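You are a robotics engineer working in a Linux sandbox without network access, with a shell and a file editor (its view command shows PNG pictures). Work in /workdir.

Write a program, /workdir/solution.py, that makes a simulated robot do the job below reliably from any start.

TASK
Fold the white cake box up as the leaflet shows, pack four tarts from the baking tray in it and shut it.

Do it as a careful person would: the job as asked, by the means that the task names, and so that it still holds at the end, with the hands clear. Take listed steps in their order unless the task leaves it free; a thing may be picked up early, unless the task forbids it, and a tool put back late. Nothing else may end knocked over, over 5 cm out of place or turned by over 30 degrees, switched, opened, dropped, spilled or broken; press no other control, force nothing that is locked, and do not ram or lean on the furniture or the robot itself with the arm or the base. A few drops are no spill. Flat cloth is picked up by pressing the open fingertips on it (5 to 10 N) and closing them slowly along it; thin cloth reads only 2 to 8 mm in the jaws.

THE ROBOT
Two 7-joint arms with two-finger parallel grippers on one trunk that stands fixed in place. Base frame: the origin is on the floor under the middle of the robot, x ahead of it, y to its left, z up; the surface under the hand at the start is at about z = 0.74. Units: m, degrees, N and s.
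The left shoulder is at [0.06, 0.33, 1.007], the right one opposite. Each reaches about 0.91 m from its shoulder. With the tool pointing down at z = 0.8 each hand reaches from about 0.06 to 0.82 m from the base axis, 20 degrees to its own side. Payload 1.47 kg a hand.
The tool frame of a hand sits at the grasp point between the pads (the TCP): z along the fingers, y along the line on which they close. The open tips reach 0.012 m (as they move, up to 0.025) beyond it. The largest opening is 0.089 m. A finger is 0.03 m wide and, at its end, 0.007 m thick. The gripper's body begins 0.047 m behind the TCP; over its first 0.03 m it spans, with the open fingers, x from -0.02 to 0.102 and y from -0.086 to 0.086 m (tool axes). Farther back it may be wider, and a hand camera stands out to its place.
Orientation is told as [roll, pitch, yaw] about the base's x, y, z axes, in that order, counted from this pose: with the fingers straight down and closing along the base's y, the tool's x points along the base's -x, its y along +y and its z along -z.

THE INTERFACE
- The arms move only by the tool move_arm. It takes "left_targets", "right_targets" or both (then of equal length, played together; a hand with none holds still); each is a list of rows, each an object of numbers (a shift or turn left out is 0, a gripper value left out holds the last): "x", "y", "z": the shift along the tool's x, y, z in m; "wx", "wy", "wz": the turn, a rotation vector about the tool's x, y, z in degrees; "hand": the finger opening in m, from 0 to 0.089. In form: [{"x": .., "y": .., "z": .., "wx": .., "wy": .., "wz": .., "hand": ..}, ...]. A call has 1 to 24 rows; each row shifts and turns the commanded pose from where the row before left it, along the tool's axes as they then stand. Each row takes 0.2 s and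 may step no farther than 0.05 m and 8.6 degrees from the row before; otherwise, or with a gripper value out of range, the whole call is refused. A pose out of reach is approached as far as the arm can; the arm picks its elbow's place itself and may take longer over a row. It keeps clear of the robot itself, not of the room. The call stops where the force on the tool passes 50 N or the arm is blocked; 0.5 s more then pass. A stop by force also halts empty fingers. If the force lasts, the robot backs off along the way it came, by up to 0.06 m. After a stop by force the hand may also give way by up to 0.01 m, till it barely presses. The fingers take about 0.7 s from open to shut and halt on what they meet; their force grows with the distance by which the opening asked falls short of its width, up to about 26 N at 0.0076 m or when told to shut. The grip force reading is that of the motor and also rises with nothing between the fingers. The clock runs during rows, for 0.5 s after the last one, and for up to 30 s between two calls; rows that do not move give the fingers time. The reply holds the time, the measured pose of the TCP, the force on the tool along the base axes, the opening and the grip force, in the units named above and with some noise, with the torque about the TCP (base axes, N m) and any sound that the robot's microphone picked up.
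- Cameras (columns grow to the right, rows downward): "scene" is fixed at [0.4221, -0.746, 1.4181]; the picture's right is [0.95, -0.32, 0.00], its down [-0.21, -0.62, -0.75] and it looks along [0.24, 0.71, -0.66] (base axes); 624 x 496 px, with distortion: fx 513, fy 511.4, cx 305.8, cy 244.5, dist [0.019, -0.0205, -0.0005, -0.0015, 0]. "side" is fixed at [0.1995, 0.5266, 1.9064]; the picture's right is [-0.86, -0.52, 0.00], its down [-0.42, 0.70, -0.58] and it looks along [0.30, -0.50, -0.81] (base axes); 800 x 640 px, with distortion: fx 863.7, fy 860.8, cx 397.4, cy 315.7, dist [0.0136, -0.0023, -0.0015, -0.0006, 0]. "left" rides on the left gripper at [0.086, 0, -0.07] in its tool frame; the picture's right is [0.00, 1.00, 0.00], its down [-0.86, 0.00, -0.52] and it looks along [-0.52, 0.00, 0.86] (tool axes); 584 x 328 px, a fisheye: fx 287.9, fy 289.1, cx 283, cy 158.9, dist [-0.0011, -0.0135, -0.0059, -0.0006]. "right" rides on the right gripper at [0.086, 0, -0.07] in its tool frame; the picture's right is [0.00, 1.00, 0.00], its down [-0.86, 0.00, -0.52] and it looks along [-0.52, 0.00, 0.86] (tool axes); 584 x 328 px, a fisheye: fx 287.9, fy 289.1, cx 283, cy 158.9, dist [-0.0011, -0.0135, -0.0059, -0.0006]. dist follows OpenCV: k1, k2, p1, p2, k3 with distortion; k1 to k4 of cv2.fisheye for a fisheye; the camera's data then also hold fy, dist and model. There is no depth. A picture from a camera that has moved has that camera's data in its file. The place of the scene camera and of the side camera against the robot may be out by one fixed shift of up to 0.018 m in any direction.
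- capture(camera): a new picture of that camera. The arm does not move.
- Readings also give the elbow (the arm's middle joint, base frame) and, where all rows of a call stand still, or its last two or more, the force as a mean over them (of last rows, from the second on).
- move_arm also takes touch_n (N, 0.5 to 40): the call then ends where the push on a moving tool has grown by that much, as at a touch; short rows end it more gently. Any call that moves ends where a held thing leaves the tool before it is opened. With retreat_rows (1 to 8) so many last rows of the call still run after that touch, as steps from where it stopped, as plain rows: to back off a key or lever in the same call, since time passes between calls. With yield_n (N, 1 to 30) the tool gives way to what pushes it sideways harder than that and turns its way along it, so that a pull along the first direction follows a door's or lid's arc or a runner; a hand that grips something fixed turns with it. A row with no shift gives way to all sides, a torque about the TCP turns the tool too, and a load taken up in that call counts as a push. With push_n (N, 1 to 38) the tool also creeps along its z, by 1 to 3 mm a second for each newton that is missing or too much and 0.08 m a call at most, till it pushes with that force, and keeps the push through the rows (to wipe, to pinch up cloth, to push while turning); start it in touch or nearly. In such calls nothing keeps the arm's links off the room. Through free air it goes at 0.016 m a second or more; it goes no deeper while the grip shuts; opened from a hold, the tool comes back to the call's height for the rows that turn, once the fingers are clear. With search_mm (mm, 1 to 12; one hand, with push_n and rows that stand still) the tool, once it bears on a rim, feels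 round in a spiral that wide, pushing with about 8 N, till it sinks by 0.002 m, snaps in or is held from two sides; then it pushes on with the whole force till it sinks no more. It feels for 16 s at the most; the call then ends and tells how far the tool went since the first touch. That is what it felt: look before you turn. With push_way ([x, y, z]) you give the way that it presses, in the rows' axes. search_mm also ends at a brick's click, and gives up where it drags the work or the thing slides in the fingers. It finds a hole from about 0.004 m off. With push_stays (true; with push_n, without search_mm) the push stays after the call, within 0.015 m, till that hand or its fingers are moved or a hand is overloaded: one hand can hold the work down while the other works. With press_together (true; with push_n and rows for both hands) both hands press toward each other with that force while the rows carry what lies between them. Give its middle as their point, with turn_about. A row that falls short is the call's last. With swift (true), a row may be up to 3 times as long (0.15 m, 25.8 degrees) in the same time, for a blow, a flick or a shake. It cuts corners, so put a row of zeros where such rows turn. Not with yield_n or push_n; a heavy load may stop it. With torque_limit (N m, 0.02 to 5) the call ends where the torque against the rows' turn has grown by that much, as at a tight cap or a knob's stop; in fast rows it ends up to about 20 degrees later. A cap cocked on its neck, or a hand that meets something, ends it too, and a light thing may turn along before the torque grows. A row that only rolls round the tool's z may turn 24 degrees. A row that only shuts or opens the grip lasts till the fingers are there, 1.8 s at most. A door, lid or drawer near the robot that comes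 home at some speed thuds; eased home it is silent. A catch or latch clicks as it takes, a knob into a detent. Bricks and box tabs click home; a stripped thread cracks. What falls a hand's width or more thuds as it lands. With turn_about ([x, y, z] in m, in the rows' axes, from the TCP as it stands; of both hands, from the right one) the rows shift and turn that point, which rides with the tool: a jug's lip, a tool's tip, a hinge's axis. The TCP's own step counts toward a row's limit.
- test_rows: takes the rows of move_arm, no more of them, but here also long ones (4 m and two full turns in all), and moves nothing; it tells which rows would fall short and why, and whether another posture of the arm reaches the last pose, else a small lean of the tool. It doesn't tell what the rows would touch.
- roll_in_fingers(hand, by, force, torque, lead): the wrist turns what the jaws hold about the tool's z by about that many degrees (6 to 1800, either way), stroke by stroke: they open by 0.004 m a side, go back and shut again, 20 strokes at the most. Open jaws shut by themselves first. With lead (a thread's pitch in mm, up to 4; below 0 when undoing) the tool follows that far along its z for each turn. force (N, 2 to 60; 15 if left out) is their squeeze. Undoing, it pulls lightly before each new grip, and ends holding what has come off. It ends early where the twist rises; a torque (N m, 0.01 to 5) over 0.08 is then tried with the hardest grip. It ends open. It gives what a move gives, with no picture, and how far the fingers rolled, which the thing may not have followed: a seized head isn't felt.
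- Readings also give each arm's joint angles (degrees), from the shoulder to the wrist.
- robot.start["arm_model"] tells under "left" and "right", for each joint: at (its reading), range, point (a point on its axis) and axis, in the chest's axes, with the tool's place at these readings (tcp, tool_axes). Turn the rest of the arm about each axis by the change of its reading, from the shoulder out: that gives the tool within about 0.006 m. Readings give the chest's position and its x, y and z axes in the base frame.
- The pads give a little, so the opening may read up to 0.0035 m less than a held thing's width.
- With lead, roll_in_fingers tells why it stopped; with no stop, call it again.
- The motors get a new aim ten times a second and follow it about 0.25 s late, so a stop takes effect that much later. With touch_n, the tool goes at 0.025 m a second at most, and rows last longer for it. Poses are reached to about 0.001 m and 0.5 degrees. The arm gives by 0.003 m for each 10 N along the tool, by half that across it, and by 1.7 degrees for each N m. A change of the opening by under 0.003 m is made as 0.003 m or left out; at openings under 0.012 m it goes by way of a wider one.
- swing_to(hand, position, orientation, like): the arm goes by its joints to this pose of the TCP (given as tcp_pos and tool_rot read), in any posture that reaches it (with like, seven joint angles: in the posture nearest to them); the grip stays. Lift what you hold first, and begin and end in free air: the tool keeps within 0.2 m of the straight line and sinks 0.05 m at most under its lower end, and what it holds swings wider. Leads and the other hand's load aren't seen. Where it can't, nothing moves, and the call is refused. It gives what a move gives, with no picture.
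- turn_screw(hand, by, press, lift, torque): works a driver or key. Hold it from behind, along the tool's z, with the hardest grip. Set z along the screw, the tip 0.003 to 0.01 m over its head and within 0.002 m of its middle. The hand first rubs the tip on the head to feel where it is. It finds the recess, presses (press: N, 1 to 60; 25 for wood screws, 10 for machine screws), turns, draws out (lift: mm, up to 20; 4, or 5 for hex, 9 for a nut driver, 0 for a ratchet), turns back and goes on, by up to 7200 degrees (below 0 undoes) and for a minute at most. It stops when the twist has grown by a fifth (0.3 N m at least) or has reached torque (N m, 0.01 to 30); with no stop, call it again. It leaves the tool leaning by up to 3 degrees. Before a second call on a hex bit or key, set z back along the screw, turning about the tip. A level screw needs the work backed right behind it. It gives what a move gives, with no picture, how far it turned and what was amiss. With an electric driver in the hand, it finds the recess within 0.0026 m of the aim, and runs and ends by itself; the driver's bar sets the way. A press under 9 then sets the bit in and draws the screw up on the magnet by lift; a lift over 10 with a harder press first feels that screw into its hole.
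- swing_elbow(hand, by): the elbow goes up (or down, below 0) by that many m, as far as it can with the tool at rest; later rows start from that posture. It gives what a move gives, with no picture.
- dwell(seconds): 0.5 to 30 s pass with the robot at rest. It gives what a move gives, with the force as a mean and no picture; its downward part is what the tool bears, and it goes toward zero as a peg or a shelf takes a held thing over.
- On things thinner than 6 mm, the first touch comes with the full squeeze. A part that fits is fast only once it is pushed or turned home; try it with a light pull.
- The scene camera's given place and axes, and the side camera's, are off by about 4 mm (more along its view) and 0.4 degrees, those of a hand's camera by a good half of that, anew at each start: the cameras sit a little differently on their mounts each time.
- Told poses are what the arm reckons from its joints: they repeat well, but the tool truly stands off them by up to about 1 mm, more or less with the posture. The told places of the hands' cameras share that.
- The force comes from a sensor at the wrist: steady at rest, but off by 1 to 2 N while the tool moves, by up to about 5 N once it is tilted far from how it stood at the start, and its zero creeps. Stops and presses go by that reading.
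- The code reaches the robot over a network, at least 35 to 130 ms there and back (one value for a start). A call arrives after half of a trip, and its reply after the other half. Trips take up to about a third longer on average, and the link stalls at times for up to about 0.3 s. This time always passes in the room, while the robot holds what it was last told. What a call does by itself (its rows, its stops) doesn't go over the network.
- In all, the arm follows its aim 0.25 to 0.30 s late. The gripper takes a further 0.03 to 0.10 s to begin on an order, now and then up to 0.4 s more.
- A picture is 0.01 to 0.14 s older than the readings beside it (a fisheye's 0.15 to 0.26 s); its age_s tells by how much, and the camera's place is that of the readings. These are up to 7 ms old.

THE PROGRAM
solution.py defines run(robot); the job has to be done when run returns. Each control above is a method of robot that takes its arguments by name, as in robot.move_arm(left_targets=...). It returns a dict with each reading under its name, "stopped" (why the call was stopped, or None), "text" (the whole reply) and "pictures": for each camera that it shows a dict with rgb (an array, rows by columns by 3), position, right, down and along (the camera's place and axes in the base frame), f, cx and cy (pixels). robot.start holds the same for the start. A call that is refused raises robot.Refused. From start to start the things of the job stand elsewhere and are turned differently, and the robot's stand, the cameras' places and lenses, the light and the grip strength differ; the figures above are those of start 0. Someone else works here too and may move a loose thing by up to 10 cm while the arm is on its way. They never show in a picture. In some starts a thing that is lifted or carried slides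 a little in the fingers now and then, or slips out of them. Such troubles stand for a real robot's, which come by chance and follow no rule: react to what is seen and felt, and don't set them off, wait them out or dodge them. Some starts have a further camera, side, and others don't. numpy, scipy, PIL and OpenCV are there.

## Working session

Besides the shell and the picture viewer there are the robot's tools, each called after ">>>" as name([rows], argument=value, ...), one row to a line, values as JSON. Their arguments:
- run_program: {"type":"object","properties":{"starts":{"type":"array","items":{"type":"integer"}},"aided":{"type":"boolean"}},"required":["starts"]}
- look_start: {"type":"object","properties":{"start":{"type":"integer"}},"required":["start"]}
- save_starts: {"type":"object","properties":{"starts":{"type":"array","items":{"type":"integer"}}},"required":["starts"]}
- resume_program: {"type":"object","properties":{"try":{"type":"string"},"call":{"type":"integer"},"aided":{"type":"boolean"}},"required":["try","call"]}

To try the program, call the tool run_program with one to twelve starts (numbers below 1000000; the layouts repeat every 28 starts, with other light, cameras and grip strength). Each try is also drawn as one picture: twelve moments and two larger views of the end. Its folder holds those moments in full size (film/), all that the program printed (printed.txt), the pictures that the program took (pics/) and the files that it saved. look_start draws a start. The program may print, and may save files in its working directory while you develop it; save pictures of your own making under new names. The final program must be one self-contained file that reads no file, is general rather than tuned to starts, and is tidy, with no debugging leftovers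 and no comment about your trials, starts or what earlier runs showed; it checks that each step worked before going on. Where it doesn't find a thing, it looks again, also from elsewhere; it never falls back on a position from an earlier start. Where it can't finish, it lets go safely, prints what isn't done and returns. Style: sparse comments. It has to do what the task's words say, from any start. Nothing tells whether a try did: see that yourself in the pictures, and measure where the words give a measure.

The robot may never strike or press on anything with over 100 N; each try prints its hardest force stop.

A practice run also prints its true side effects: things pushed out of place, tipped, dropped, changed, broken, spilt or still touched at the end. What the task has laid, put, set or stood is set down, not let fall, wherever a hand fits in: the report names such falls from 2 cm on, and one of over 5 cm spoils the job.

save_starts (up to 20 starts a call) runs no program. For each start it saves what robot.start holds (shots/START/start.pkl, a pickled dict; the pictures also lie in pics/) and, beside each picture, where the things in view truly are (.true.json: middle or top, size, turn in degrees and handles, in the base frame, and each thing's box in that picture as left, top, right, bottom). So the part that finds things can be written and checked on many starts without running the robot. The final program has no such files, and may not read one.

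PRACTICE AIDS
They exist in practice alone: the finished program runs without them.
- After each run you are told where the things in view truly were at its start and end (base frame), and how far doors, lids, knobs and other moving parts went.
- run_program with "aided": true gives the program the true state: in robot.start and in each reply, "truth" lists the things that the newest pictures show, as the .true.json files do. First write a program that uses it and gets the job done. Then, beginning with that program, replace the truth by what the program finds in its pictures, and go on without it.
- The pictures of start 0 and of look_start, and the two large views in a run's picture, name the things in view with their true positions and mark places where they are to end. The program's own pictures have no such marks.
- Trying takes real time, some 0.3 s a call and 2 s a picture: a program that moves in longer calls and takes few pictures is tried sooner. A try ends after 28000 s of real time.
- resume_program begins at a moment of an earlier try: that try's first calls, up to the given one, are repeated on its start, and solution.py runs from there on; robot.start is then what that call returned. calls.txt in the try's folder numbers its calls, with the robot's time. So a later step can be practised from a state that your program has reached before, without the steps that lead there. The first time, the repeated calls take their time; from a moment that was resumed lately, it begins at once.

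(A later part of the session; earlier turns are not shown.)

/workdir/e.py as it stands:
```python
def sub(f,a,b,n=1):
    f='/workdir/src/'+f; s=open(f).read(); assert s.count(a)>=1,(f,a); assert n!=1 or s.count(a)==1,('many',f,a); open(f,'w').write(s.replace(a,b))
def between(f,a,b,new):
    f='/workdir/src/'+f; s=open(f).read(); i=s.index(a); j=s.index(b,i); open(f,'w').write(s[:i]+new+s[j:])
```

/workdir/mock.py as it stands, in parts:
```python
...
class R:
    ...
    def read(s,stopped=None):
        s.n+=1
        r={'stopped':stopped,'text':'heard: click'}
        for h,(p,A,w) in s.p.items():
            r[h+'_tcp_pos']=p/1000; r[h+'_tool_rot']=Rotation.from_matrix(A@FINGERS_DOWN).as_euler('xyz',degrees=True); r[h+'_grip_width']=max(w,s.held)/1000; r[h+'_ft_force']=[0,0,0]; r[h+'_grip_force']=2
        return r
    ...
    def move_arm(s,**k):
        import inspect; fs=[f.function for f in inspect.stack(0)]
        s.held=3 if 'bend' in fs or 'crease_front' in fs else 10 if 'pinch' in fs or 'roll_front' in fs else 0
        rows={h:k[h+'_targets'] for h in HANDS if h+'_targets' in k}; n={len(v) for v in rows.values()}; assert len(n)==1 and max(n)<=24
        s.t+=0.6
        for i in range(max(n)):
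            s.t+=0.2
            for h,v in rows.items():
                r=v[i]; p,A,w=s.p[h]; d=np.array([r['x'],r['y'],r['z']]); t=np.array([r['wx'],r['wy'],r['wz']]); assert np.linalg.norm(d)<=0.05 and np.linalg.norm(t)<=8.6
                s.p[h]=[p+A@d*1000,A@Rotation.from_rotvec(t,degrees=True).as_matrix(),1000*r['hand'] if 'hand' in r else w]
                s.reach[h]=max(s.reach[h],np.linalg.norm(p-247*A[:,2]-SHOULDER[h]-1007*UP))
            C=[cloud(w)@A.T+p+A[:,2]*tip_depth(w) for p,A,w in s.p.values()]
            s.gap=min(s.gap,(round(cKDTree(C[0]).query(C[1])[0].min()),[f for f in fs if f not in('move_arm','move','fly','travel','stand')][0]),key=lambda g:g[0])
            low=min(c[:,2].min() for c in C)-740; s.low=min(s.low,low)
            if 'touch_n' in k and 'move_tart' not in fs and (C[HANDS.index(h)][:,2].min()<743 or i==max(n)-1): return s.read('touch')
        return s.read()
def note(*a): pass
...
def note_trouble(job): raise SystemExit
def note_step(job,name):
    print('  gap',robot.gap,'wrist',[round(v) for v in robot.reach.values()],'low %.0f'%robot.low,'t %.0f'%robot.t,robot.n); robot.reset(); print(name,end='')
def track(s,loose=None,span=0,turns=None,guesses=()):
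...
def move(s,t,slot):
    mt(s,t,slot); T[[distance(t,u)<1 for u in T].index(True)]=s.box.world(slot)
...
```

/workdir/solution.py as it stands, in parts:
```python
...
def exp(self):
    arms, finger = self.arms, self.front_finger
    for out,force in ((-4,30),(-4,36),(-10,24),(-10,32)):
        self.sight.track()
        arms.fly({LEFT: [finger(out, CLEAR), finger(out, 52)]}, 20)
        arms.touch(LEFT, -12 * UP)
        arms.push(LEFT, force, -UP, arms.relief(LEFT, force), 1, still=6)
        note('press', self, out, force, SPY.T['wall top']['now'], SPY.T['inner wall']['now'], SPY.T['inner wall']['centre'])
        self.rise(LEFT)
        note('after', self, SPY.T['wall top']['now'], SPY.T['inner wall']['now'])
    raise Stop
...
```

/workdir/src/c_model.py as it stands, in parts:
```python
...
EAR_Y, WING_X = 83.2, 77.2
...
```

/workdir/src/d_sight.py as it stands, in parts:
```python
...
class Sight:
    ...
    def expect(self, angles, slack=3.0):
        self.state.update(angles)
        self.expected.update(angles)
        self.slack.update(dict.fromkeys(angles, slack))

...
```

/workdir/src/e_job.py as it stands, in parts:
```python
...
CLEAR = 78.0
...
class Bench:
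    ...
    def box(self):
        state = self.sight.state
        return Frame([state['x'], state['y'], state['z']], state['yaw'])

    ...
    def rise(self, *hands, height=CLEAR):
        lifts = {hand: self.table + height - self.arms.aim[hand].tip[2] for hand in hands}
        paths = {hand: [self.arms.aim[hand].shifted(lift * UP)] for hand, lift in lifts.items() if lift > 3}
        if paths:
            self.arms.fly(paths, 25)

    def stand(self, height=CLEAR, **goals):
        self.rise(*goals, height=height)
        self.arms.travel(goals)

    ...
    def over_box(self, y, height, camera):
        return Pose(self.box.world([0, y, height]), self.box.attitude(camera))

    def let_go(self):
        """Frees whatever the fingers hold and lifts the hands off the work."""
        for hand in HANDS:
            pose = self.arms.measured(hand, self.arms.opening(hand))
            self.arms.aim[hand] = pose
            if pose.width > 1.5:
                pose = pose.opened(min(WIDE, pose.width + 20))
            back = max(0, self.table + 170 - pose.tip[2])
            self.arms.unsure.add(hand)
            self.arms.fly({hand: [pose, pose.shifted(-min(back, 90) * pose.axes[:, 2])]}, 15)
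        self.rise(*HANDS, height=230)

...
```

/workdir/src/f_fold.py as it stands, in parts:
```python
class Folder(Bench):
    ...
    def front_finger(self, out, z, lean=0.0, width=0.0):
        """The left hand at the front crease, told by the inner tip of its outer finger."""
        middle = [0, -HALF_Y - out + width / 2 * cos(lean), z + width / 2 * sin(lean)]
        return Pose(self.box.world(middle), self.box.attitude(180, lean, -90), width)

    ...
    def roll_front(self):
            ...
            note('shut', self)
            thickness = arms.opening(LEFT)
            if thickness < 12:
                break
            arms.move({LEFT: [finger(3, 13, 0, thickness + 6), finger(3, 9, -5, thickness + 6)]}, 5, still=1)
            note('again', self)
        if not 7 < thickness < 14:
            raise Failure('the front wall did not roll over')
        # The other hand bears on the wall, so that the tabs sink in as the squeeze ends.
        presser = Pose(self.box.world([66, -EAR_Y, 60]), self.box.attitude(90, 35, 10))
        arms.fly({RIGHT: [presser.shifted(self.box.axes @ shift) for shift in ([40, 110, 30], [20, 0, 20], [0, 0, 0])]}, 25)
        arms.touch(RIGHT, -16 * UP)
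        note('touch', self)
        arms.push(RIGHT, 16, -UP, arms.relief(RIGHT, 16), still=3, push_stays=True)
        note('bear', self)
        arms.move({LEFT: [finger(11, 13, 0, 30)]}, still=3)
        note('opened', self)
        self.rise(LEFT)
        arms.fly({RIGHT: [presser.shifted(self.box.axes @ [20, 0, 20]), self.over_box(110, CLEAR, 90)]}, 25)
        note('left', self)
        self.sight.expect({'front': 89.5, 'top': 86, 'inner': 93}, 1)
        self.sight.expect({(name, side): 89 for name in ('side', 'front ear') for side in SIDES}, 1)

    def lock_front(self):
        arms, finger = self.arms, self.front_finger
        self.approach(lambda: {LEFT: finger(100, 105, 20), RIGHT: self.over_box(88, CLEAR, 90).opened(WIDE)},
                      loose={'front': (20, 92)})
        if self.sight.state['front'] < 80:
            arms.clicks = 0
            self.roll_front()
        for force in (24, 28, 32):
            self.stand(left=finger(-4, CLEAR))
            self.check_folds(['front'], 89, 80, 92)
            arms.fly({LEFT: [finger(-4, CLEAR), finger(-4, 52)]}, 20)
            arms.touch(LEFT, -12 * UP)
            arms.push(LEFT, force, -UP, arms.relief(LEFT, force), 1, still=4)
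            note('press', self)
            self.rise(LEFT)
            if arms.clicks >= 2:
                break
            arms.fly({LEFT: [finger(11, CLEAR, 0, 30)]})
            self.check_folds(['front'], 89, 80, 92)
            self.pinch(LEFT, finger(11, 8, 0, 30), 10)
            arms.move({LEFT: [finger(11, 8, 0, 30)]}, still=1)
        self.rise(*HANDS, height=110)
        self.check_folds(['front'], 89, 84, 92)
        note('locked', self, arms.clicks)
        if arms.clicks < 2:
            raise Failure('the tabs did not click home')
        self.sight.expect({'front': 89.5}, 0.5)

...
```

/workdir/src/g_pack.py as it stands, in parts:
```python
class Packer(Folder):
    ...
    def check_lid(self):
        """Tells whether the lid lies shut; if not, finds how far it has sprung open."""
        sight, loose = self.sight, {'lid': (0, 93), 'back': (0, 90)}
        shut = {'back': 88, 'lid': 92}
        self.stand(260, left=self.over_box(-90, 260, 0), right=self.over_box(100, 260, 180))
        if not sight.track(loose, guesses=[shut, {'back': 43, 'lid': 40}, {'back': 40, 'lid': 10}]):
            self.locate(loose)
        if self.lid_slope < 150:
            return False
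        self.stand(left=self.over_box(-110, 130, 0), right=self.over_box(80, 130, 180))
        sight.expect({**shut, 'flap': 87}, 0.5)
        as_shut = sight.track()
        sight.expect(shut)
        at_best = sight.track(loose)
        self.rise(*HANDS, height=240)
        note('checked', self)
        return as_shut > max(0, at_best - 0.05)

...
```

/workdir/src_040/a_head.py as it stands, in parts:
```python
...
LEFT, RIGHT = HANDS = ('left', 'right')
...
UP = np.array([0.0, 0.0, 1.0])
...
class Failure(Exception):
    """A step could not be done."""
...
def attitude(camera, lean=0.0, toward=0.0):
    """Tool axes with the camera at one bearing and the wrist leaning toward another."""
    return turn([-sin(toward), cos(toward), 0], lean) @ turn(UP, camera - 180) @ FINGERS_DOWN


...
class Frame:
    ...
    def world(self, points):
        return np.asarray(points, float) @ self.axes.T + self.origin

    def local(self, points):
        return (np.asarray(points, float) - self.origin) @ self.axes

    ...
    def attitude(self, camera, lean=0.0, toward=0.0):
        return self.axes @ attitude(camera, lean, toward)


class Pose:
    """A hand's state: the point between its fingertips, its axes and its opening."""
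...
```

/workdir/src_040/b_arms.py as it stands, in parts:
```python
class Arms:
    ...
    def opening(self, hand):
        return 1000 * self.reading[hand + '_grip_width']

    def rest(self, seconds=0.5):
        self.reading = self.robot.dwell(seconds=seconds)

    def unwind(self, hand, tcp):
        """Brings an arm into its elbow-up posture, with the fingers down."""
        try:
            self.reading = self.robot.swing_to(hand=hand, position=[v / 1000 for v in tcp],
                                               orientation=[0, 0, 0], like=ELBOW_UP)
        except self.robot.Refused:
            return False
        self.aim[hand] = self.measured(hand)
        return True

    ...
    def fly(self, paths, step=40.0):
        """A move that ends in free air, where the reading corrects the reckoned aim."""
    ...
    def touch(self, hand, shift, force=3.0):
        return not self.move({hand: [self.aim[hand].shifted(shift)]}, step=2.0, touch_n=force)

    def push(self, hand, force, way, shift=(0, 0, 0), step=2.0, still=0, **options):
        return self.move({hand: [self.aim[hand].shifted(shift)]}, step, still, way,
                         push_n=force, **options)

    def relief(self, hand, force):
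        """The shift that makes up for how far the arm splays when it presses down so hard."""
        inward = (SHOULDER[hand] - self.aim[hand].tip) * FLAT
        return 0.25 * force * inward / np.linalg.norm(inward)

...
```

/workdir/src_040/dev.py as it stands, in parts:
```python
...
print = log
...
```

>>> resume_program(try="050_start40", call=209, aided=true)

```text
start 40: the program ran to its end; ended at 371 s after 21 calls; force stops 1, the hardest at 56 N; side effects: tart box roll is still touched; picture: runs/051_start40/film.png
truly, at the start (base frame, m): white cake box middle [0.661, -0.148, 0.736], turned 175.0 degrees; tart middle [0.721, 0.157, 0.752], turned 75.0 degrees; white cake box inside top [0.661, -0.15, 0.738], turned 175.0 degrees; tart middle [0.639, 0.254, 0.752], turned 35.0 degrees; tart middle [0.728, 0.247, 0.752], turned 115.0 degrees; tart middle [0.632, 0.164, 0.752], turned -5.0 degrees; white cake box right side middle [0.558, -0.139, 0.736], turned to 0.0 degrees (shut 90.0, open 0.0); white cake box right front ear middle [0.568, -0.029, 0.736], turned to -0.0 degrees (shut 90.0, open 0.0); white cake box right back ear middle [0.549, -0.246, 0.736], turned to 0.0 degrees (shut 90.0, open 0.0); white cake box front wall middle [0.67, -0.04, 0.736], turned to -0.0 degrees (shut 90.0, open 0.0); white cake box back wall middle [0.652, -0.256, 0.736], turned to -0.0 degrees (shut 90.0, open 0.0); white cake box wall top middle [0.672, -0.015, 0.736], turned to -0.0 degrees (shut 90.0, open 0.0); white cake box right lid wing middle [0.549, -0.353, 0.736], turned to 0.0 degrees (shut 90.0, open 0.0); white cake box inner wall middle [0.674, 0.009, 0.736], turned to 0.0 degrees (shut 90.0, open 0.0); white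 cake box lid middle [0.643, -0.358, 0.736], turned to 0.0 degrees (shut 90.0, open 0.0); white cake box left side middle [0.764, -0.157, 0.736], turned to 0.0 degrees (shut 90.0, open 0.0)
truly, at the end (base frame, m): white cake box middle [0.474, -0.152, 0.736], turned -178.0 degrees; tart middle [0.721, 0.157, 0.752], turned 75.0 degrees; white cake box inside top [0.474, -0.154, 0.738], turned -178.0 degrees; tart middle [0.639, 0.254, 0.752], turned 35.0 degrees; tart middle [0.728, 0.247, 0.752], turned 115.0 degrees; tart middle [0.632, 0.164, 0.752], turned -5.0 degrees; white cake box wall top middle [0.471, -0.068, 0.779], turned to 94.6 degrees (shut 90.0, open 0.0); white cake box inner wall middle [0.471, -0.072, 0.758], turned to 84.4 degrees (shut 90.0, open 0.0); white cake box front wall middle [0.471, -0.065, 0.758], turned to 89.4 degrees (shut 90.0, open 0.0); white cake box right front ear middle [0.417, -0.071, 0.758], turned to 89.5 degrees (shut 90.0, open 0.0); white cake box left front ear middle [0.525, -0.067, 0.758], turned to 89.5 degrees (shut 90.0, open 0.0); white cake box right side middle [0.393, -0.155, 0.758], turned to 89.7 degrees (shut 90.0, open 0.0); white cake box left side middle [0.556, -0.149, 0.758], turned to 89.7 degrees (shut 90.0, open 0.0); white cake box left back ear middle [0.534, -0.234, 0.758], turned to 87.4 degrees (shut 90.0, open 0.0); white cake box back wall middle [0.478, -0.26, 0.736], turned to -0.0 degrees (shut 90.0, open 0.0); white cake box right back ear middle [0.42, -0.238, 0.758], turned to 87.9 degrees (shut 90.0, open 0.0)
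truly, parts that move: white cake box right side turns from 90 (shut) to 0 (open) degrees: 0 at the start, 0 to 92.1 on the way, 89.7 at the end; white cake box right front ear turns from 90 (shut) to 0 (open) degrees: -0 at the start, -0 to 90.6 on the way, 89.5 at the end; white cake box right back ear turns from 90 (shut) to 0 (open) degrees: 0 at the start, 0 to 91.1 on the way, 87.9 at the end; white cake box front wall turns from 90 (shut) to 0 (open) degrees: -0 at the start, -0 to 90.6 on the way, 89.4 at the end; white cake box back wall turns from 90 (shut) to 0 (open) degrees: -0 at the start, -1.4 to 0.4 on the way, -0 at the end; white cake box wall top turns from 90 (shut) to 0 (open) degrees: -0 at the start, -0 to 94.6 on the way, 94.6 at the end; white cake box right lid wing turns from 90 (shut) to 0 (open) degrees: 0 at the start, 0 to 0 on the way, 0 at the end; white cake box inner wall turns from 90 (shut) to 0 (open) degrees: 0 at the start, 0 to 109.3 on the way, 84.4 at the end
```

```bash
cd /workdir && ./L | tail -22 | cut -c1-170
```

```text
#### 051_start40 03:47:42 calls 230
== 210 345s fold up the back wall
212   fit q0.97 (484,-170,182) err(-1.1,-0.7,-0.1,0.3) fw~89/89 wt~86/84 iw~93/95 rs~91/89 rfe~89/90 rbe~89/88 ls~89/89 lfe~89/90 lbe~89/88
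215 press L(-0,-81,46)F(3,-1,30) R(-1,111,110)F(0,0,0) box(-1,-1,-1) fw=91 iw=90 lbe=88 ls=89 rbe=88 rfe=90 rs=89 wt=89  -4 30 89.1 90.0 [0.483, -0.09, 0.758]
217 after L(-0,-80,79)F(-0,1,-0) box(3,-6,0)  89.2 89.8
219   fit q0.96 (480,-165,182) err(-1.1,-0.8,-0.1,-0.1)
222 press L(-1,-82,45)F(2,-1,36) box(-1,-1,-0) lfe=90  -4 36 90.1 88.9 [0.479, -0.085, 0.758]
224 after L(-1,-82,78)F(-0,1,0) box(5,-6,-0)  90.2 88.9
226   fit q0.91 (473,-160,182) err(-1.8,-0.5,-0.1,-0.4)
   ! 229 stopped in row 7 (left hand): the force on the tool passed its limit at 56 N (the readings are from after the stop); the commanded pose is now the mea
Trouble with "fold up the back wall": a hand met something in its way.
229 trouble L(2,-76,38)F(-0,1,0) box(-1,-8,-0) iw=84 wt=95 
```

```bash
cd /workdir && python3 - <<'EOF'
from e import *
sub('f_fold.py','for force in (24, 28, 32):','for force in (30, 33, 36):')
sub('f_fold.py','''self.stand(left=finger(-4, CLEAR))''','''self.stand(left=finger(-3, CLEAR))''')
sub('f_fold.py','[finger(-4, CLEAR), finger(-4, 52)]','[finger(-3, CLEAR), finger(-3, 52)]')
sub('f_fold.py','arms.relief(LEFT, force), 1, still=4)','arms.relief(LEFT, force), 1, still=6)')
EOF
for s in 34 43 35; do ./L 041_start$s | awk '/####/{print}/==/{p=p||($0 ~ /shut the/)} p' | cut -c1-190 | awk '/press/{q=1} q'; done;  (./L 041 '.'; ./L 040 '.') | grep -B2 checked | grep -oE 'q[01]\.[0-9]+|checked' | tr '\n' ' '
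```

```text
427 press L(-1,-67,45)F(1,-2,9)w41.1 R(-0,136,60)F(-0,0,-0) box(-1,-3,0) bw=87 l=93 lf=86 
435   fit q0.95 (456,-104,179) err(-1.1,-1.0,-0.6,0.6) bw~89/87 l~88/93 lf~68/86
438   fit q0.90 (456,-102,179) err(-1.0,0.5,-0.6,0.5) lf~87/86
440   fit q0.96 (456,-102,179) err(-0.9,1.0,-0.6,0.6) bw~86/87 l~93/93
441 checked L(-0,-108,240)F(-0,-0,0) R(0,82,240)F(-0,0,0) box(-1,1,1) 
Trouble with "shut the lid": the lid does not lie shut.
441 trouble box(-1,1,1) 
== 444 677s shut the lid
448   fit q0.98 (456,-103,180) err(-1.1,-0.1,-0.6,0.5) l~89/93
451   fit q0.91 (457,-102,180) err(-0.2,0.9,-0.6,0.0)
453   fit q0.97 (456,-102,179) err(-1.1,1.4,-0.6,0.6) fw~92/89 l~93/93
454 checked box(-1,1,1) 
458 press L(-1,-66,39)F(3,-1,9)w42.8 R(0,199,199)F(-0,0,0) box(-1,1,1) l=95 lf=85 
   ! 459 stopped in row 3 (left hand): the held thing left the tool
466   fit q0.99 (456,-103,180) err(-1.3,0.4,-0.6,0.4) rs~92
469   fit q0.96 (456,-102,180) err(-0.9,0.7,-0.6,0.4)
471   fit q0.97 (456,-102,180) err(-0.9,1.1,-0.6,0.5)
472 checked L(1,-110,241)F(-0,0,0) R(1,81,240)F(-0,0,0) box(-1,1,0) 
DONE 724s
397 press L(0,-67,45)F(3,-3,10)w42.0 R(1,136,60)F(0,0,0) box(-0,-5,0) bw=87 l=93 lf=86 
405   fit q0.99 (456,-104,180) err(-0.5,-1.5,-0.5,0.2) bw~88/87 l~89/93 lf~69/86 lbe~89/89
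408   fit q0.84 (456,-104,180) err(0.5,-0.7,-0.5,0.4) lf~87/86
410   fit q0.98 (456,-103,180) err(0.3,-0.4,-0.5,0.3) fw~92/89 l~93/93
411 checked L(1,-109,240)F(-0,0,-0) R(1,81,240)F(0,0,0) box(0,-0,0) 
Trouble with "shut the lid": the lid does not lie shut.
411 trouble box(0,-0,0) 
== 414 650s shut the lid
418   fit q0.99 (455,-104,180) err(-0.7,-1.3,-0.5,0.2)
421   fit q0.93 (457,-104,180) err(0.7,-1.1,-0.5,0.3)
423   fit q0.97 (456,-103,180) err(0.3,-0.3,-0.5,0.3)
424 checked box(0,-0,0) 
DONE 660s
397 press L(0,-66,45)F(4,-2,10)w42.9 R(0,136,60)F(0,1,-0) box(-0,-4,0) bw=87 l=93 lf=86 
405   fit q0.95 (455,-105,180) err(-0.6,-0.9,-0.0,0.2) bw~88/87 l~89/93 lf~52/86
408   fit q1.00 (456,-104,180) err(-0.4,0.0,-0.0,0.0) lf~87/86
410   fit q1.00 (456,-104,180) err(-0.3,0.2,-0.0,0.1)
411 checked L(-0,-108,240)F(-0,0,-0) R(1,81,240)F(0,1,0) box(-0,0,0) 
DONE 659s
q0.96 q0.97 checked q0.90 q0.96 checked q0.91 q0.97 checked q0.96 q0.97 checked q1.00 q1.00 checked q0.99 q0.99 checked q0.99 q0.98 checked q0.99 q0.99 checked q0.84 q0.98 checked q0.93 q0.97 checked q0.96 q0.97 checked q0.98 q0.99 checked q0.99 q0.99 checked q0.89 q0.90 checked q0.97 q0.98 checked q0.94 q0.93 checked q0.97 q0.99 checked q0.98 q0.98 checked q0.98 q0.98 checked q0.99 q0.98 checked q0.92 q0.98 checked q0.92 q0.97 checked q0.94 q0.98 checked 
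```

```bash
cd /workdir && python3 - <<'EOF'
from e import *
sub('g_pack.py',"shut = {'back': 88, 'lid': 92}","shut = {'back': 87, 'lid': 93}")
sub('g_pack.py',"return as_shut > max(0, at_best - 0.05)","return as_shut > max(0, at_best - 0.05) or (at_best > 0 and self.lid_slope > 177)")
EOF
cat > /tmp/gap.py <<'EOF'
import sys
s=open('/workdir/mock.py').read().replace("            low=min(","            D=cKDTree(C[0]).query(C[1])[0]\n            if D.min()<14 and WHAT in fs: print(round(D.min()),JOB.box.local(C[1][D.argmin()]).round(),[JOB.box.local(p).round() for p,A,w in s.p.values()])\n            low=min(").replace("def note_step(job,name):","def note_step(job,name):\n    global JOB; JOB=job")
WHAT=sys.argv.pop(1); exec(s)
EOF
cp /tmp/gap.py gap.py; python3 gap.py roll_front | grep array
```

```text
roll the front wall over and lock it8 [ 46. -66. 118.] [array([  0., -83.,  37.]), array([ 80., -81.,  80.])]
8 [ 46. -66. 118.] [array([  0., -83.,  37.]), array([ 80., -81.,  80.])]
8 [ 46. -66. 116.] [array([  0., -83.,  37.]), array([ 80., -81.,  78.])]
8 [ 46. -66. 114.] [array([  0., -83.,  37.]), array([ 80., -81.,  76.])]
9 [ 46. -82. 114.] [array([  0., -83.,  37.]), array([ 80., -81.,  74.])]
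9 [ 46. -82. 112.] [array([  0., -83.,  37.]), array([ 80., -81.,  72.])]
10 [ 47. -98. 111.] [array([  0., -83.,  37.]), array([ 80., -81.,  70.])]
10 [ 46. -66. 106.] [array([  0., -83.,  37.]), array([ 80., -81.,  68.])]
9 [ 46. -66. 104.] [array([  0., -83.,  37.]), array([ 80., -81.,  66.])]
8 [ 46. -66. 102.] [array([  0., -83.,  37.]), array([ 80., -81.,  64.])]
10 [ 48. -65. 102.] [array([  0., -83.,  37.]), array([ 81., -80.,  64.])]
11 [ 49. -64. 102.] [array([  0., -83.,  37.]), array([ 83., -79.,  64.])]
11 [ 49. -64. 102.] [array([  0., -83.,  37.]), array([ 83., -79.,  64.])]
11 [ 49. -64. 102.] [array([  0., -83.,  37.]), array([ 83., -79.,  64.])]
11 [ 49. -64. 102.] [array([  0., -83.,  37.]), array([ 83., -79.,  64.])]
11 [ 49. -64. 102.] [array([  0., -83.,  38.]), array([ 83., -79.,  64.])]
11 [ 49. -64. 102.] [array([  0., -83.,  38.]), array([ 83., -79.,  64.])]
11 [ 49. -64. 102.] [array([  0., -83.,  38.]), array([ 83., -79.,  64.])]
11 [ 49. -64. 102.] [array([  0., -83.,  38.]), array([ 83., -79.,  64.])]
11 [ 49. -64. 102.] [array([  0., -83.,  38.]), array([ 83., -79.,  64.])]
12 [ 49. -64. 102.] [array([  0., -83.,  59.]), array([ 83., -79.,  64.])]
8 [ 45. -31. 148.] [array([  0., -83., 103.]), array([ 78., -38., 101.])]
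3 [ 40. -33. 166.] [array([  0., -83., 103.]), array([ 67., -17., 102.])]
1 [ 23. -31. 166.] [array([  0., -83., 103.]), array([ 56.,   4., 102.])]
```

```bash
cd /workdir && python3 - <<'EOF'
from e import *
between('f_fold.py','''        # The other hand bears on the wall''','''        self.sight.expect({'front': 89.5, 'top': 86''','''        self.sink_tabs()
''')
sub('f_fold.py','''    def lock_front(self):''','''    def sink_tabs(self):
        """Bears on the squeezed wall with the other hand, so that its tabs sink in as the squeeze ends."""
        arms = self.arms
        path = [self.over_box(110, CLEAR, 90)]
        path += [Pose(self.box.world(tip), self.box.attitude(90, 39, 5))
                 for tip in ((106, 27, 90), (86, -EAR_Y, 80), (66, -EAR_Y, 60))]
        arms.fly({RIGHT: path[1:]}, 25)
        arms.touch(RIGHT, -16 * UP)
        arms.push(RIGHT, 16, -UP, arms.relief(RIGHT, 16), still=3, push_stays=True)
        note('bear', self)
        arms.move({LEFT: [self.front_finger(11, 13, 0, 30)]}, still=3)
        note('opened', self)
        self.rise(LEFT)
        arms.fly({RIGHT: path[::-1]}, 25)

    def lock_front(self):''')
EOF
python3 gap.py sink_tabs | grep -E 'array|roll'; sed -n '/def roll_front/,/def fold_back/p' src/f_fold.py
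```

```text
roll the front wall over and lock it14 [ 51. -68. 120.] [array([  0., -83.,  37.]), array([ 81., -82.,  79.])]
14 [ 51. -68. 120.] [array([  0., -83.,  37.]), array([ 81., -82.,  79.])]
13 [ 51. -68. 118.] [array([  0., -83.,  37.]), array([ 81., -82.,  77.])]
13 [ 51. -68. 116.] [array([  0., -83.,  37.]), array([ 81., -82.,  75.])]
13 [ 51. -84. 115.] [array([  0., -83.,  37.]), array([ 81., -82.,  73.])]
13 [ 51. -84. 113.] [array([  0., -83.,  37.]), array([ 81., -82.,  71.])]
14 [  51. -100.  112.] [array([  0., -83.,  37.]), array([ 81., -82.,  69.])]
13 [ 51. -68. 104.] [array([  0., -83.,  37.]), array([ 81., -82.,  63.])]
    def roll_front(self):
        """Rolls the front wall over the ears and squeezes it together."""
        arms, finger = self.arms, self.front_finger
        self.square_sides()
        self.sight.track()
        arms.fly({LEFT: [finger(104, 80, 20), finger(98, 42, 20)]}, 25)
        path = ((84, 46, 20), (62, 64, 20), (35, 79, 15), (8, 85, 5), (-12, 78), (-26, 63), (-40, 46),
                (-40, 30), (-31, 18))
        for i in (0, 3, 6):
            arms.move({LEFT: [finger(*p) for p in path[i:i + 3]]}, 6)
            note('roll', self)
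        arms.move({LEFT: [finger(-42, 20), finger(-54, 50, 5)]}, 6)
        arms.fly({LEFT: [finger(-50, 115, 10), finger(70, 105, 25, 66)]}, 25)
        note('off', self)
        self.sight.expect({'front': 48, 'top': 42, 'inner': 30}, 12)
        self.sight.track()
        arms.fly({LEFT: [finger(75, 70, 42, 66), finger(42, 29, 42, 66)]}, 25)
        path = ((15, 34, 42, 66), (1.4, 36, 42, 66), (1.4, 36, 42, 38), (1.4, 36, 20, 37), (1.4, 33, 0, 37),
                (1.4, 19, 0, 32))
        for p in path:
            arms.move({LEFT: [finger(*p)]}, 5, still=1)
            note('pinch', self)
        # Sides that lean inward would catch under the wall's top and keep the tabs out of their slots.
        self.rise(RIGHT)
        note('freed', self)
        for p in ((3, 9, -5, 25), (3, 11, -5, 20)):
            arms.move({LEFT: [finger(*p)]}, 5, still=1)
            note('pinch', self)
        for _ in range(3):
            for p in ((1.4, 12, 0, 16), (1.4, 13, 5, 12), (1.4, 13, 8, 8)):
                arms.move({LEFT: [finger(*p)]}, 5, still=1)
                note('pinch', self)
            arms.move({LEFT: [finger(-4, 13)]}, still=4)
            note('shut', self)
            thickness = arms.opening(LEFT)
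            if thickness < 12:
                break
            arms.move({LEFT: [finger(3, 13, 0, thickness + 6), finger(3, 9, -5, thickness + 6)]}, 5, still=1)
            note('again', self)
        if not 7 < thickness < 14:
            raise Failure('the front wall did not roll over')
        self.sink_tabs()
        self.sight.expect({'front': 89.5, 'top': 86, 'inner': 93}, 1)
        self.sight.expect({(name, side): 89 for name in ('side', 'front ear') for side in SIDES}, 1)

    def sink_tabs(self):
        """Bears on the squeezed wall with the other hand, so that its tabs sink in as the squeeze ends."""
        arms = self.arms
        path = [self.over_box(110, CLEAR, 90)]
        path += [Pose(self.box.world(tip), self.box.attitude(90, 39, 5))
                 for tip in ((106, 27, 90), (86, -EAR_Y, 80), (66, -EAR_Y, 60))]
        arms.fly({RIGHT: path[1:]}, 25)
        arms.touch(RIGHT, -16 * UP)
        arms.push(RIGHT, 16, -UP, arms.relief(RIGHT, 16), still=3, push_stays=True)
        note('bear', self)
        arms.move({LEFT: [self.front_finger(11, 13, 0, 30)]}, still=3)
        note('opened', self)
        self.rise(LEFT)
        arms.fly({RIGHT: path[::-1]}, 25)

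    def lock_front(self):
        arms, finger = self.arms, self.front_finger
        self.approach(lambda: {LEFT: finger(100, 105, 20), RIGHT: self.over_box(88, CLEAR, 90).opened(WIDE)},
                      loose={'front': (20, 92)})
        if self.sight.state['front'] < 80:
            arms.clicks = 0
            self.roll_front()
        for force in (30, 33, 36):
            self.stand(left=finger(-3, CLEAR))
            self.check_folds(['front'], 89, 80, 92)
            arms.fly({LEFT: [finger(-3, CLEAR), finger(-3, 52)]}, 20)
            arms.touch(LEFT, -12 * UP)
            arms.push(LEFT, force, -UP, arms.relief(LEFT, force), 1, still=6)
            note('press', self)
            self.rise(LEFT)
            if arms.clicks >= 2:
                break
            arms.fly({LEFT: [finger(11, CLEAR, 0, 30)]})
            self.check_folds(['front'], 89, 80, 92)
            self.pinch(LEFT, finger(11, 8, 0, 30), 10)
            arms.move({LEFT: [finger(11, 8, 0, 30)]}, still=1)
        self.rise(*HANDS, height=110)
        self.check_folds(['front'], 89, 84, 92)
        note('locked', self, arms.clicks)
        if arms.clicks < 2:
            raise Failure('the tabs did not click home')
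        self.sight.expect({'front': 89.5}, 0.5)

    def fold_back(self):
```

```bash
cd /workdir && python3 - <<'EOF'
from e import *
sub('b_arms.py','''    def unwind(self''','''    def pinches(self, hand):
        """Tells whether something keeps the shut fingers apart."""
        if self.aim[hand].width > 0.1 or self.opening(hand) < 1.5:
            return False
        self.rest()
        return self.opening(hand) >= 1.5

    def unwind(self''')
sub('e_job.py','''        self.rise(*goals, height=height)
        self.arms.travel''','''        if any(map(self.arms.pinches, goals)):
            raise Failure('the card is caught in the fingers')
        self.rise(*goals, height=height)
        self.arms.travel''')
sub('e_job.py','''        """Frees whatever the fingers hold and lifts the hands off the work."""
        for hand in HANDS:
''','''        """Sets down whatever the fingers hold and lifts the hands off the work."""
        for hand in HANDS:
            if self.arms.pinches(hand):
                self.arms.touch(hand, UP * min(0, self.table + 14 - self.arms.aim[hand].tip[2]))
''')
EOF
python3 mock.py | tail -3; ./mk
```

```text
fold in the front ears  gap (67, 'fold_ears') wrist [679, 623] low 2 t 178 83
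fold in the back ears  gap (49, 'fold_ears') wrist [624, 554] low 2 t 206 94
fold up the front wallTrouble with "fold up the front wall": the card is caught in the fingers.
```

>>> run_program(starts=[52,54,55,67,49,1010,1045,1073,30,95], aided=true)

```text
start 52: the program ran to its end; ended at 693 s after 417 calls; force stops 0; side effects: none; picture: runs/052_start52/film.png
truly, at the start (base frame, m): white cake box middle [0.68, -0.206, 0.739], turned 163.0 degrees; tart middle [0.652, 0.077, 0.755], turned 134.0 degrees; white cake box inside top [0.679, -0.208, 0.741], turned 163.0 degrees; tart middle [0.741, 0.084, 0.755], turned 94.0 degrees; tart middle [0.645, 0.167, 0.755], turned -146.0 degrees; tart middle [0.734, 0.174, 0.755], turned 174.0 degrees; white cake box right back ear middle [0.549, -0.278, 0.739], turned to 0.0 degrees (shut 90.0, open 0.0); white cake box right side middle [0.581, -0.175, 0.739], turned to 0.0 degrees (shut 90.0, open 0.0); white cake box right lid wing middle [0.526, -0.383, 0.739], turned to 0.0 degrees (shut 90.0, open 0.0); white cake box right front ear middle [0.614, -0.07, 0.739], turned to -0.0 degrees (shut 90.0, open 0.0); white cake box back wall middle [0.647, -0.31, 0.739], turned to -0.0 degrees (shut 90.0, open 0.0); baking tray middle [0.693, 0.125, 0.742], turned 94.0 degrees; yellow napkin middle [0.638, 0.456, 0.753], its own corners [[0.522, 0.498, 0.742], [0.56, 0.412, 0.738], [0.697, 0.361, 0.741], [0.669, 0.515, 0.742]], 33% lying open; white cake box lid middle [0.616, -0.408, 0.739], turned to 0.0 degrees (shut 90.0, open 0.0); white cake box front wall middle [0.712, -0.103, 0.739], turned to -0.0 degrees (shut 90.0, open 0.0); white cake box wall top middle [0.72, -0.079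, 0.739], turned to -0.0 degrees (shut 90.0, open 0.0)
truly, at the end (base frame, m): white cake box middle [0.457, -0.1, 0.739], turned 180.0 degrees; tart middle [0.424, -0.134, 0.754], turned 134.0 degrees; white cake box inside top [0.457, -0.102, 0.741], turned 180.0 degrees; tart middle [0.492, -0.135, 0.754], turned -145.0 degrees; tart middle [0.424, -0.069, 0.754], turned 153.0 degrees; tart middle [0.491, -0.069, 0.754], turned 174.0 degrees; white cake box wall top middle [0.457, -0.017, 0.783], turned to 83.8 degrees (shut 90.0, open 0.0); white cake box lid middle [0.457, -0.107, 0.782], turned to 92.9 degrees (shut 90.0, open 0.0); white cake box lid flap middle [0.457, -0.025, 0.765], turned to 86.6 degrees (shut 90.0, open 0.0); white cake box back wall middle [0.457, -0.188, 0.761], turned to 87.1 degrees (shut 90.0, open 0.0); white cake box inner wall middle [0.457, -0.021, 0.762], turned to 95.2 degrees (shut 90.0, open 0.0); white cake box front wall middle [0.457, -0.013, 0.761], turned to 89.3 degrees (shut 90.0, open 0.0); white cake box right back ear middle [0.399, -0.184, 0.761], turned to 89.4 degrees (shut 90.0, open 0.0); white cake box left back ear middle [0.514, -0.184, 0.761], turned to 89.4 degrees (shut 90.0, open 0.0); white cake box left front ear middle [0.512, -0.017, 0.761], turned to 89.5 degrees (shut 90.0, open 0.0); white cake box right front ear middle [0.403, -0.017, 0.761], turned to 89.5 degrees (shut 90.0, open 0.0)
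truly, parts that move: white cake box right back ear turns from 90 (shut) to 0 (open) degrees: 0 at the start, -5.2 to 171.3 on the way, 89.4 at the end; white cake box right side turns from 90 (shut) to 0 (open) degrees: 0 at the start, 0 to 137.2 on the way, 88.9 at the end; white cake box right lid wing turns from 90 (shut) to 0 (open) degrees: 0 at the start, 0 to 172 on the way, 91.6 at the end; white cake box right front ear turns from 90 (shut) to 0 (open) degrees: -0 at the start, -5.2 to 145.5 on the way, 89.5 at the end; white cake box back wall turns from 90 (shut) to 0 (open) degrees: -0 at the start, -2 to 90.6 on the way, 87.1 at the end; white cake box lid turns from 90 (shut) to 0 (open) degrees: 0 at the start, -0.9 to 92.9 on the way, 92.9 at the end; white cake box front wall turns from 90 (shut) to 0 (open) degrees: -0 at the start, -0 to 90.6 on the way, 89.3 at the end; white cake box wall top turns from 90 (shut) to 0 (open) degrees: -0 at the start, -0 to 88.7 on the way, 83.8 at the end

start 54: the program ran to its end; ended at 467 s after 300 calls; force stops 0; side effects: none; picture: runs/052_start54/film.png
truly, at the start (base frame, m): white cake box middle [0.613, -0.1, 0.738], turned -173.0 degrees; tart middle [0.596, 0.184, 0.754], turned -4.0 degrees; white cake box inside top [0.614, -0.102, 0.74], turned -173.0 degrees; tart middle [0.586, 0.273, 0.754], turned -84.0 degrees; tart middle [0.685, 0.194, 0.754], turned 36.0 degrees; tart middle [0.675, 0.283, 0.754], turned -44.0 degrees; white cake box right front ear middle [0.498, -0.002, 0.738], turned to -0.0 degrees (shut 90.0, open 0.0); white cake box right side middle [0.511, -0.112, 0.738], turned to 0.0 degrees (shut 90.0, open 0.0); white cake box right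 back ear middle [0.523, -0.218, 0.738], turned to 0.0 degrees (shut 90.0, open 0.0); white cake box front wall middle [0.601, 0.008, 0.738], turned to -0.0 degrees (shut 90.0, open 0.0); white cake box wall top middle [0.598, 0.032, 0.738], turned to -0.0 degrees (shut 90.0, open 0.0); white cake box inner wall middle [0.595, 0.057, 0.738], turned to 0.0 degrees (shut 90.0, open 0.0); white cake box back wall middle [0.626, -0.207, 0.738], turned to -0.0 degrees (shut 90.0, open 0.0); baking tray middle [0.635, 0.234, 0.741], turned -84.0 degrees; white cake box right lid wing middle [0.545, -0.323, 0.738], turned to 0.0 degrees (shut 90.0, open 0.0); white cake box left front ear middle [0.703, 0.022, 0.738], turned to -0.0 degrees (shut 90.0, open 0.0)
truly, at the end (base frame, m): white cake box middle [0.445, -0.087, 0.738], turned -179.0 degrees; tart middle [0.596, 0.184, 0.754], turned -4.0 degrees; white cake box inside top [0.445, -0.089, 0.74], turned -179.0 degrees; tart middle [0.586, 0.273, 0.754], turned -84.0 degrees; tart middle [0.685, 0.194, 0.754], turned 36.0 degrees; tart middle [0.675, 0.283, 0.754], turned -44.0 degrees; white cake box lid flap middle [0.452, -0.376, 0.832], turned to -1.4 degrees (shut 90.0, open 0.0); white cake box wall top middle [0.442, -0.004, 0.782], turned to 88.0 degrees (shut 90.0, open 0.0); white cake box inner wall middle [0.443, -0.008, 0.76], turned to 91.1 degrees (shut 90.0, open 0.0); white cake box front wall middle [0.442, 0.0, 0.76], turned to 89.3 degrees (shut 90.0, open 0.0); white cake box left front ear middle [0.497, -0.002, 0.76], turned to 89.5 degrees (shut 90.0, open 0.0); white cake box right front ear middle [0.388, -0.005, 0.76], turned to 89.5 degrees (shut 90.0, open 0.0); white cake box lid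 middle [0.45, -0.287, 0.791], turned to -1.4 degrees (shut 90.0, open 0.0); white cake box left side middle [0.526, -0.085, 0.76], turned to 89.1 degrees (shut 90.0, open 0.0); white cake box right side middle [0.363, -0.089, 0.76], turned to 89.1 degrees (shut 90.0, open 0.0); white cake box left lid wing middle [0.543, -0.287, 0.793], turned to 0.2 degrees (shut 90.0, open 0.0)
truly, parts that move: white cake box right front ear turns from 90 (shut) to 0 (open) degrees: -0 at the start, -4.9 to 145.7 on the way, 89.5 at the end; white cake box right side turns from 90 (shut) to 0 (open) degrees: 0 at the start, 0 to 137.1 on the way, 89.1 at the end; white cake box right back ear turns from 90 (shut) to 0 (open) degrees: 0 at the start, -4.8 to 171.7 on the way, 87.8 at the end; white cake box front wall turns from 90 (shut) to 0 (open) degrees: -0 at the start, -0 to 90.6 on the way, 89.3 at the end; white cake box wall top turns from 90 (shut) to 0 (open) degrees: -0 at the start, -0.1 to 98.4 on the way, 88 at the end; white cake box inner wall turns from 90 (shut) to 0 (open) degrees: 0 at the start, 0 to 108.1 on the way, 91.1 at the end; white cake box back wall turns from 90 (shut) to 0 (open) degrees: -0 at the start, -2 to 70.2 on the way, 26.3 at the end; white cake box right lid wing turns from 90 (shut) to 0 (open) degrees: 0 at the start, 0 to 99.4 on the way, 49.1 at the end

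start 55: the program ran to its end; ended at 531 s after 348 calls; force stops 0; side effects: none; picture: runs/052_start55/film.png
truly, at the start (base frame, m): white cake box middle [0.674, -0.151, 0.737], turned 143.0 degrees; tart middle [0.734, 0.278, 0.752], turned -171.0 degrees; white cake box inside top [0.673, -0.152, 0.739], turned 143.0 degrees; tart middle [0.648, 0.249, 0.752], turned -131.0 degrees; tart middle [0.763, 0.193, 0.752], turned 109.0 degrees; tart middle [0.678, 0.163, 0.752], turned 149.0 degrees; white cake box right back ear middle [0.527, -0.175, 0.737], turned to 0.0 degrees (shut 90.0, open 0.0); white cake box right side middle [0.592, -0.089, 0.737], turned to 0.0 degrees (shut 90.0, open 0.0); white cake box right lid wing middle [0.47, -0.265, 0.737], turned to 0.0 degrees (shut 90.0, open 0.0); white cake box back wall middle [0.609, -0.237, 0.737], turned to -0.0 degrees (shut 90.0, open 0.0); white cake box right front ear middle [0.658, -0.001, 0.737], turned to -0.0 degrees (shut 90.0, open 0.0); white cake box lid middle [0.546, -0.319, 0.737], turned to 0.0 degrees (shut 90.0, open 0.0)
truly, at the end (base frame, m): white cake box middle [0.449, -0.094, 0.737], turned -179.0 degrees; tart middle [0.734, 0.278, 0.752], turned -171.0 degrees; white cake box inside top [0.449, -0.096, 0.739], turned -179.0 degrees; tart middle [0.648, 0.249, 0.752], turned -131.0 degrees; tart middle [0.763, 0.193, 0.752], turned 109.0 degrees; tart middle [0.678, 0.163, 0.752], turned 149.0 degrees; white cake box lid flap middle [0.455, -0.381, 0.835], turned to 0.1 degrees (shut 90.0, open 0.0); white cake box wall top middle [0.447, -0.011, 0.78], turned to 88.2 degrees (shut 90.0, open 0.0); white cake box inner wall middle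 [0.447, -0.014, 0.759], turned to 90.9 degrees (shut 90.0, open 0.0); white cake box front wall middle [0.447, -0.007, 0.759], turned to 89.3 degrees (shut 90.0, open 0.0); white cake box left front ear middle [0.502, -0.01, 0.759], turned to 89.5 degrees (shut 90.0, open 0.0); white cake box right front ear middle [0.392, -0.012, 0.759], turned to 89.5 degrees (shut 90.0, open 0.0); white cake box lid middle [0.453, -0.292, 0.792], turned to -1.3 degrees (shut 90.0, open 0.0); white cake box left side middle [0.531, -0.092, 0.759], turned to 89.1 degrees (shut 90.0, open 0.0); white cake box left lid wing middle [0.547, -0.293, 0.794], turned to 0.2 degrees (shut 90.0, open 0.0); white cake box right side middle [0.367, -0.096, 0.759], turned to 89.1 degrees (shut 90.0, open 0.0)
truly, parts that move: white cake box right back ear turns from 90 (shut) to 0 (open) degrees: 0 at the start, -4.6 to 170.1 on the way, 87.2 at the end; white cake box right side turns from 90 (shut) to 0 (open) degrees: 0 at the start, 0 to 136.7 on the way, 89.1 at the end; white cake box right lid wing turns from 90 (shut) to 0 (open) degrees: 0 at the start, -0.1 to 99.2 on the way, 48.9 at the end; white cake box back wall turns from 90 (shut) to 0 (open) degrees: -0 at the start, -2.9 to 69.5 on the way, 27.3 at the end; white cake box right front ear turns from 90 (shut) to 0 (open) degrees: -0 at the start, -4.6 to 147 on the way, 89.5 at the end; white cake box lid turns from 90 (shut) to 0 (open) degrees: 0 at the start, -1.3 to 1.6 on the way, -1.3 at the end; white cake box lid flap turns from 90 (shut) to 0 (open) degrees: 0 at the start, -10.9 to 0.1 on the way, 0.1 at the end; white cake box left lid wing turns from 90 (shut) to 0 (open) degrees: 0 at the start, 0 to 0.2 on the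 way, 0.2 at the end

start 67: the program ran to its end; ended at 662 s after 422 calls; force stops 0; side effects: none; picture: runs/052_start67/film.png
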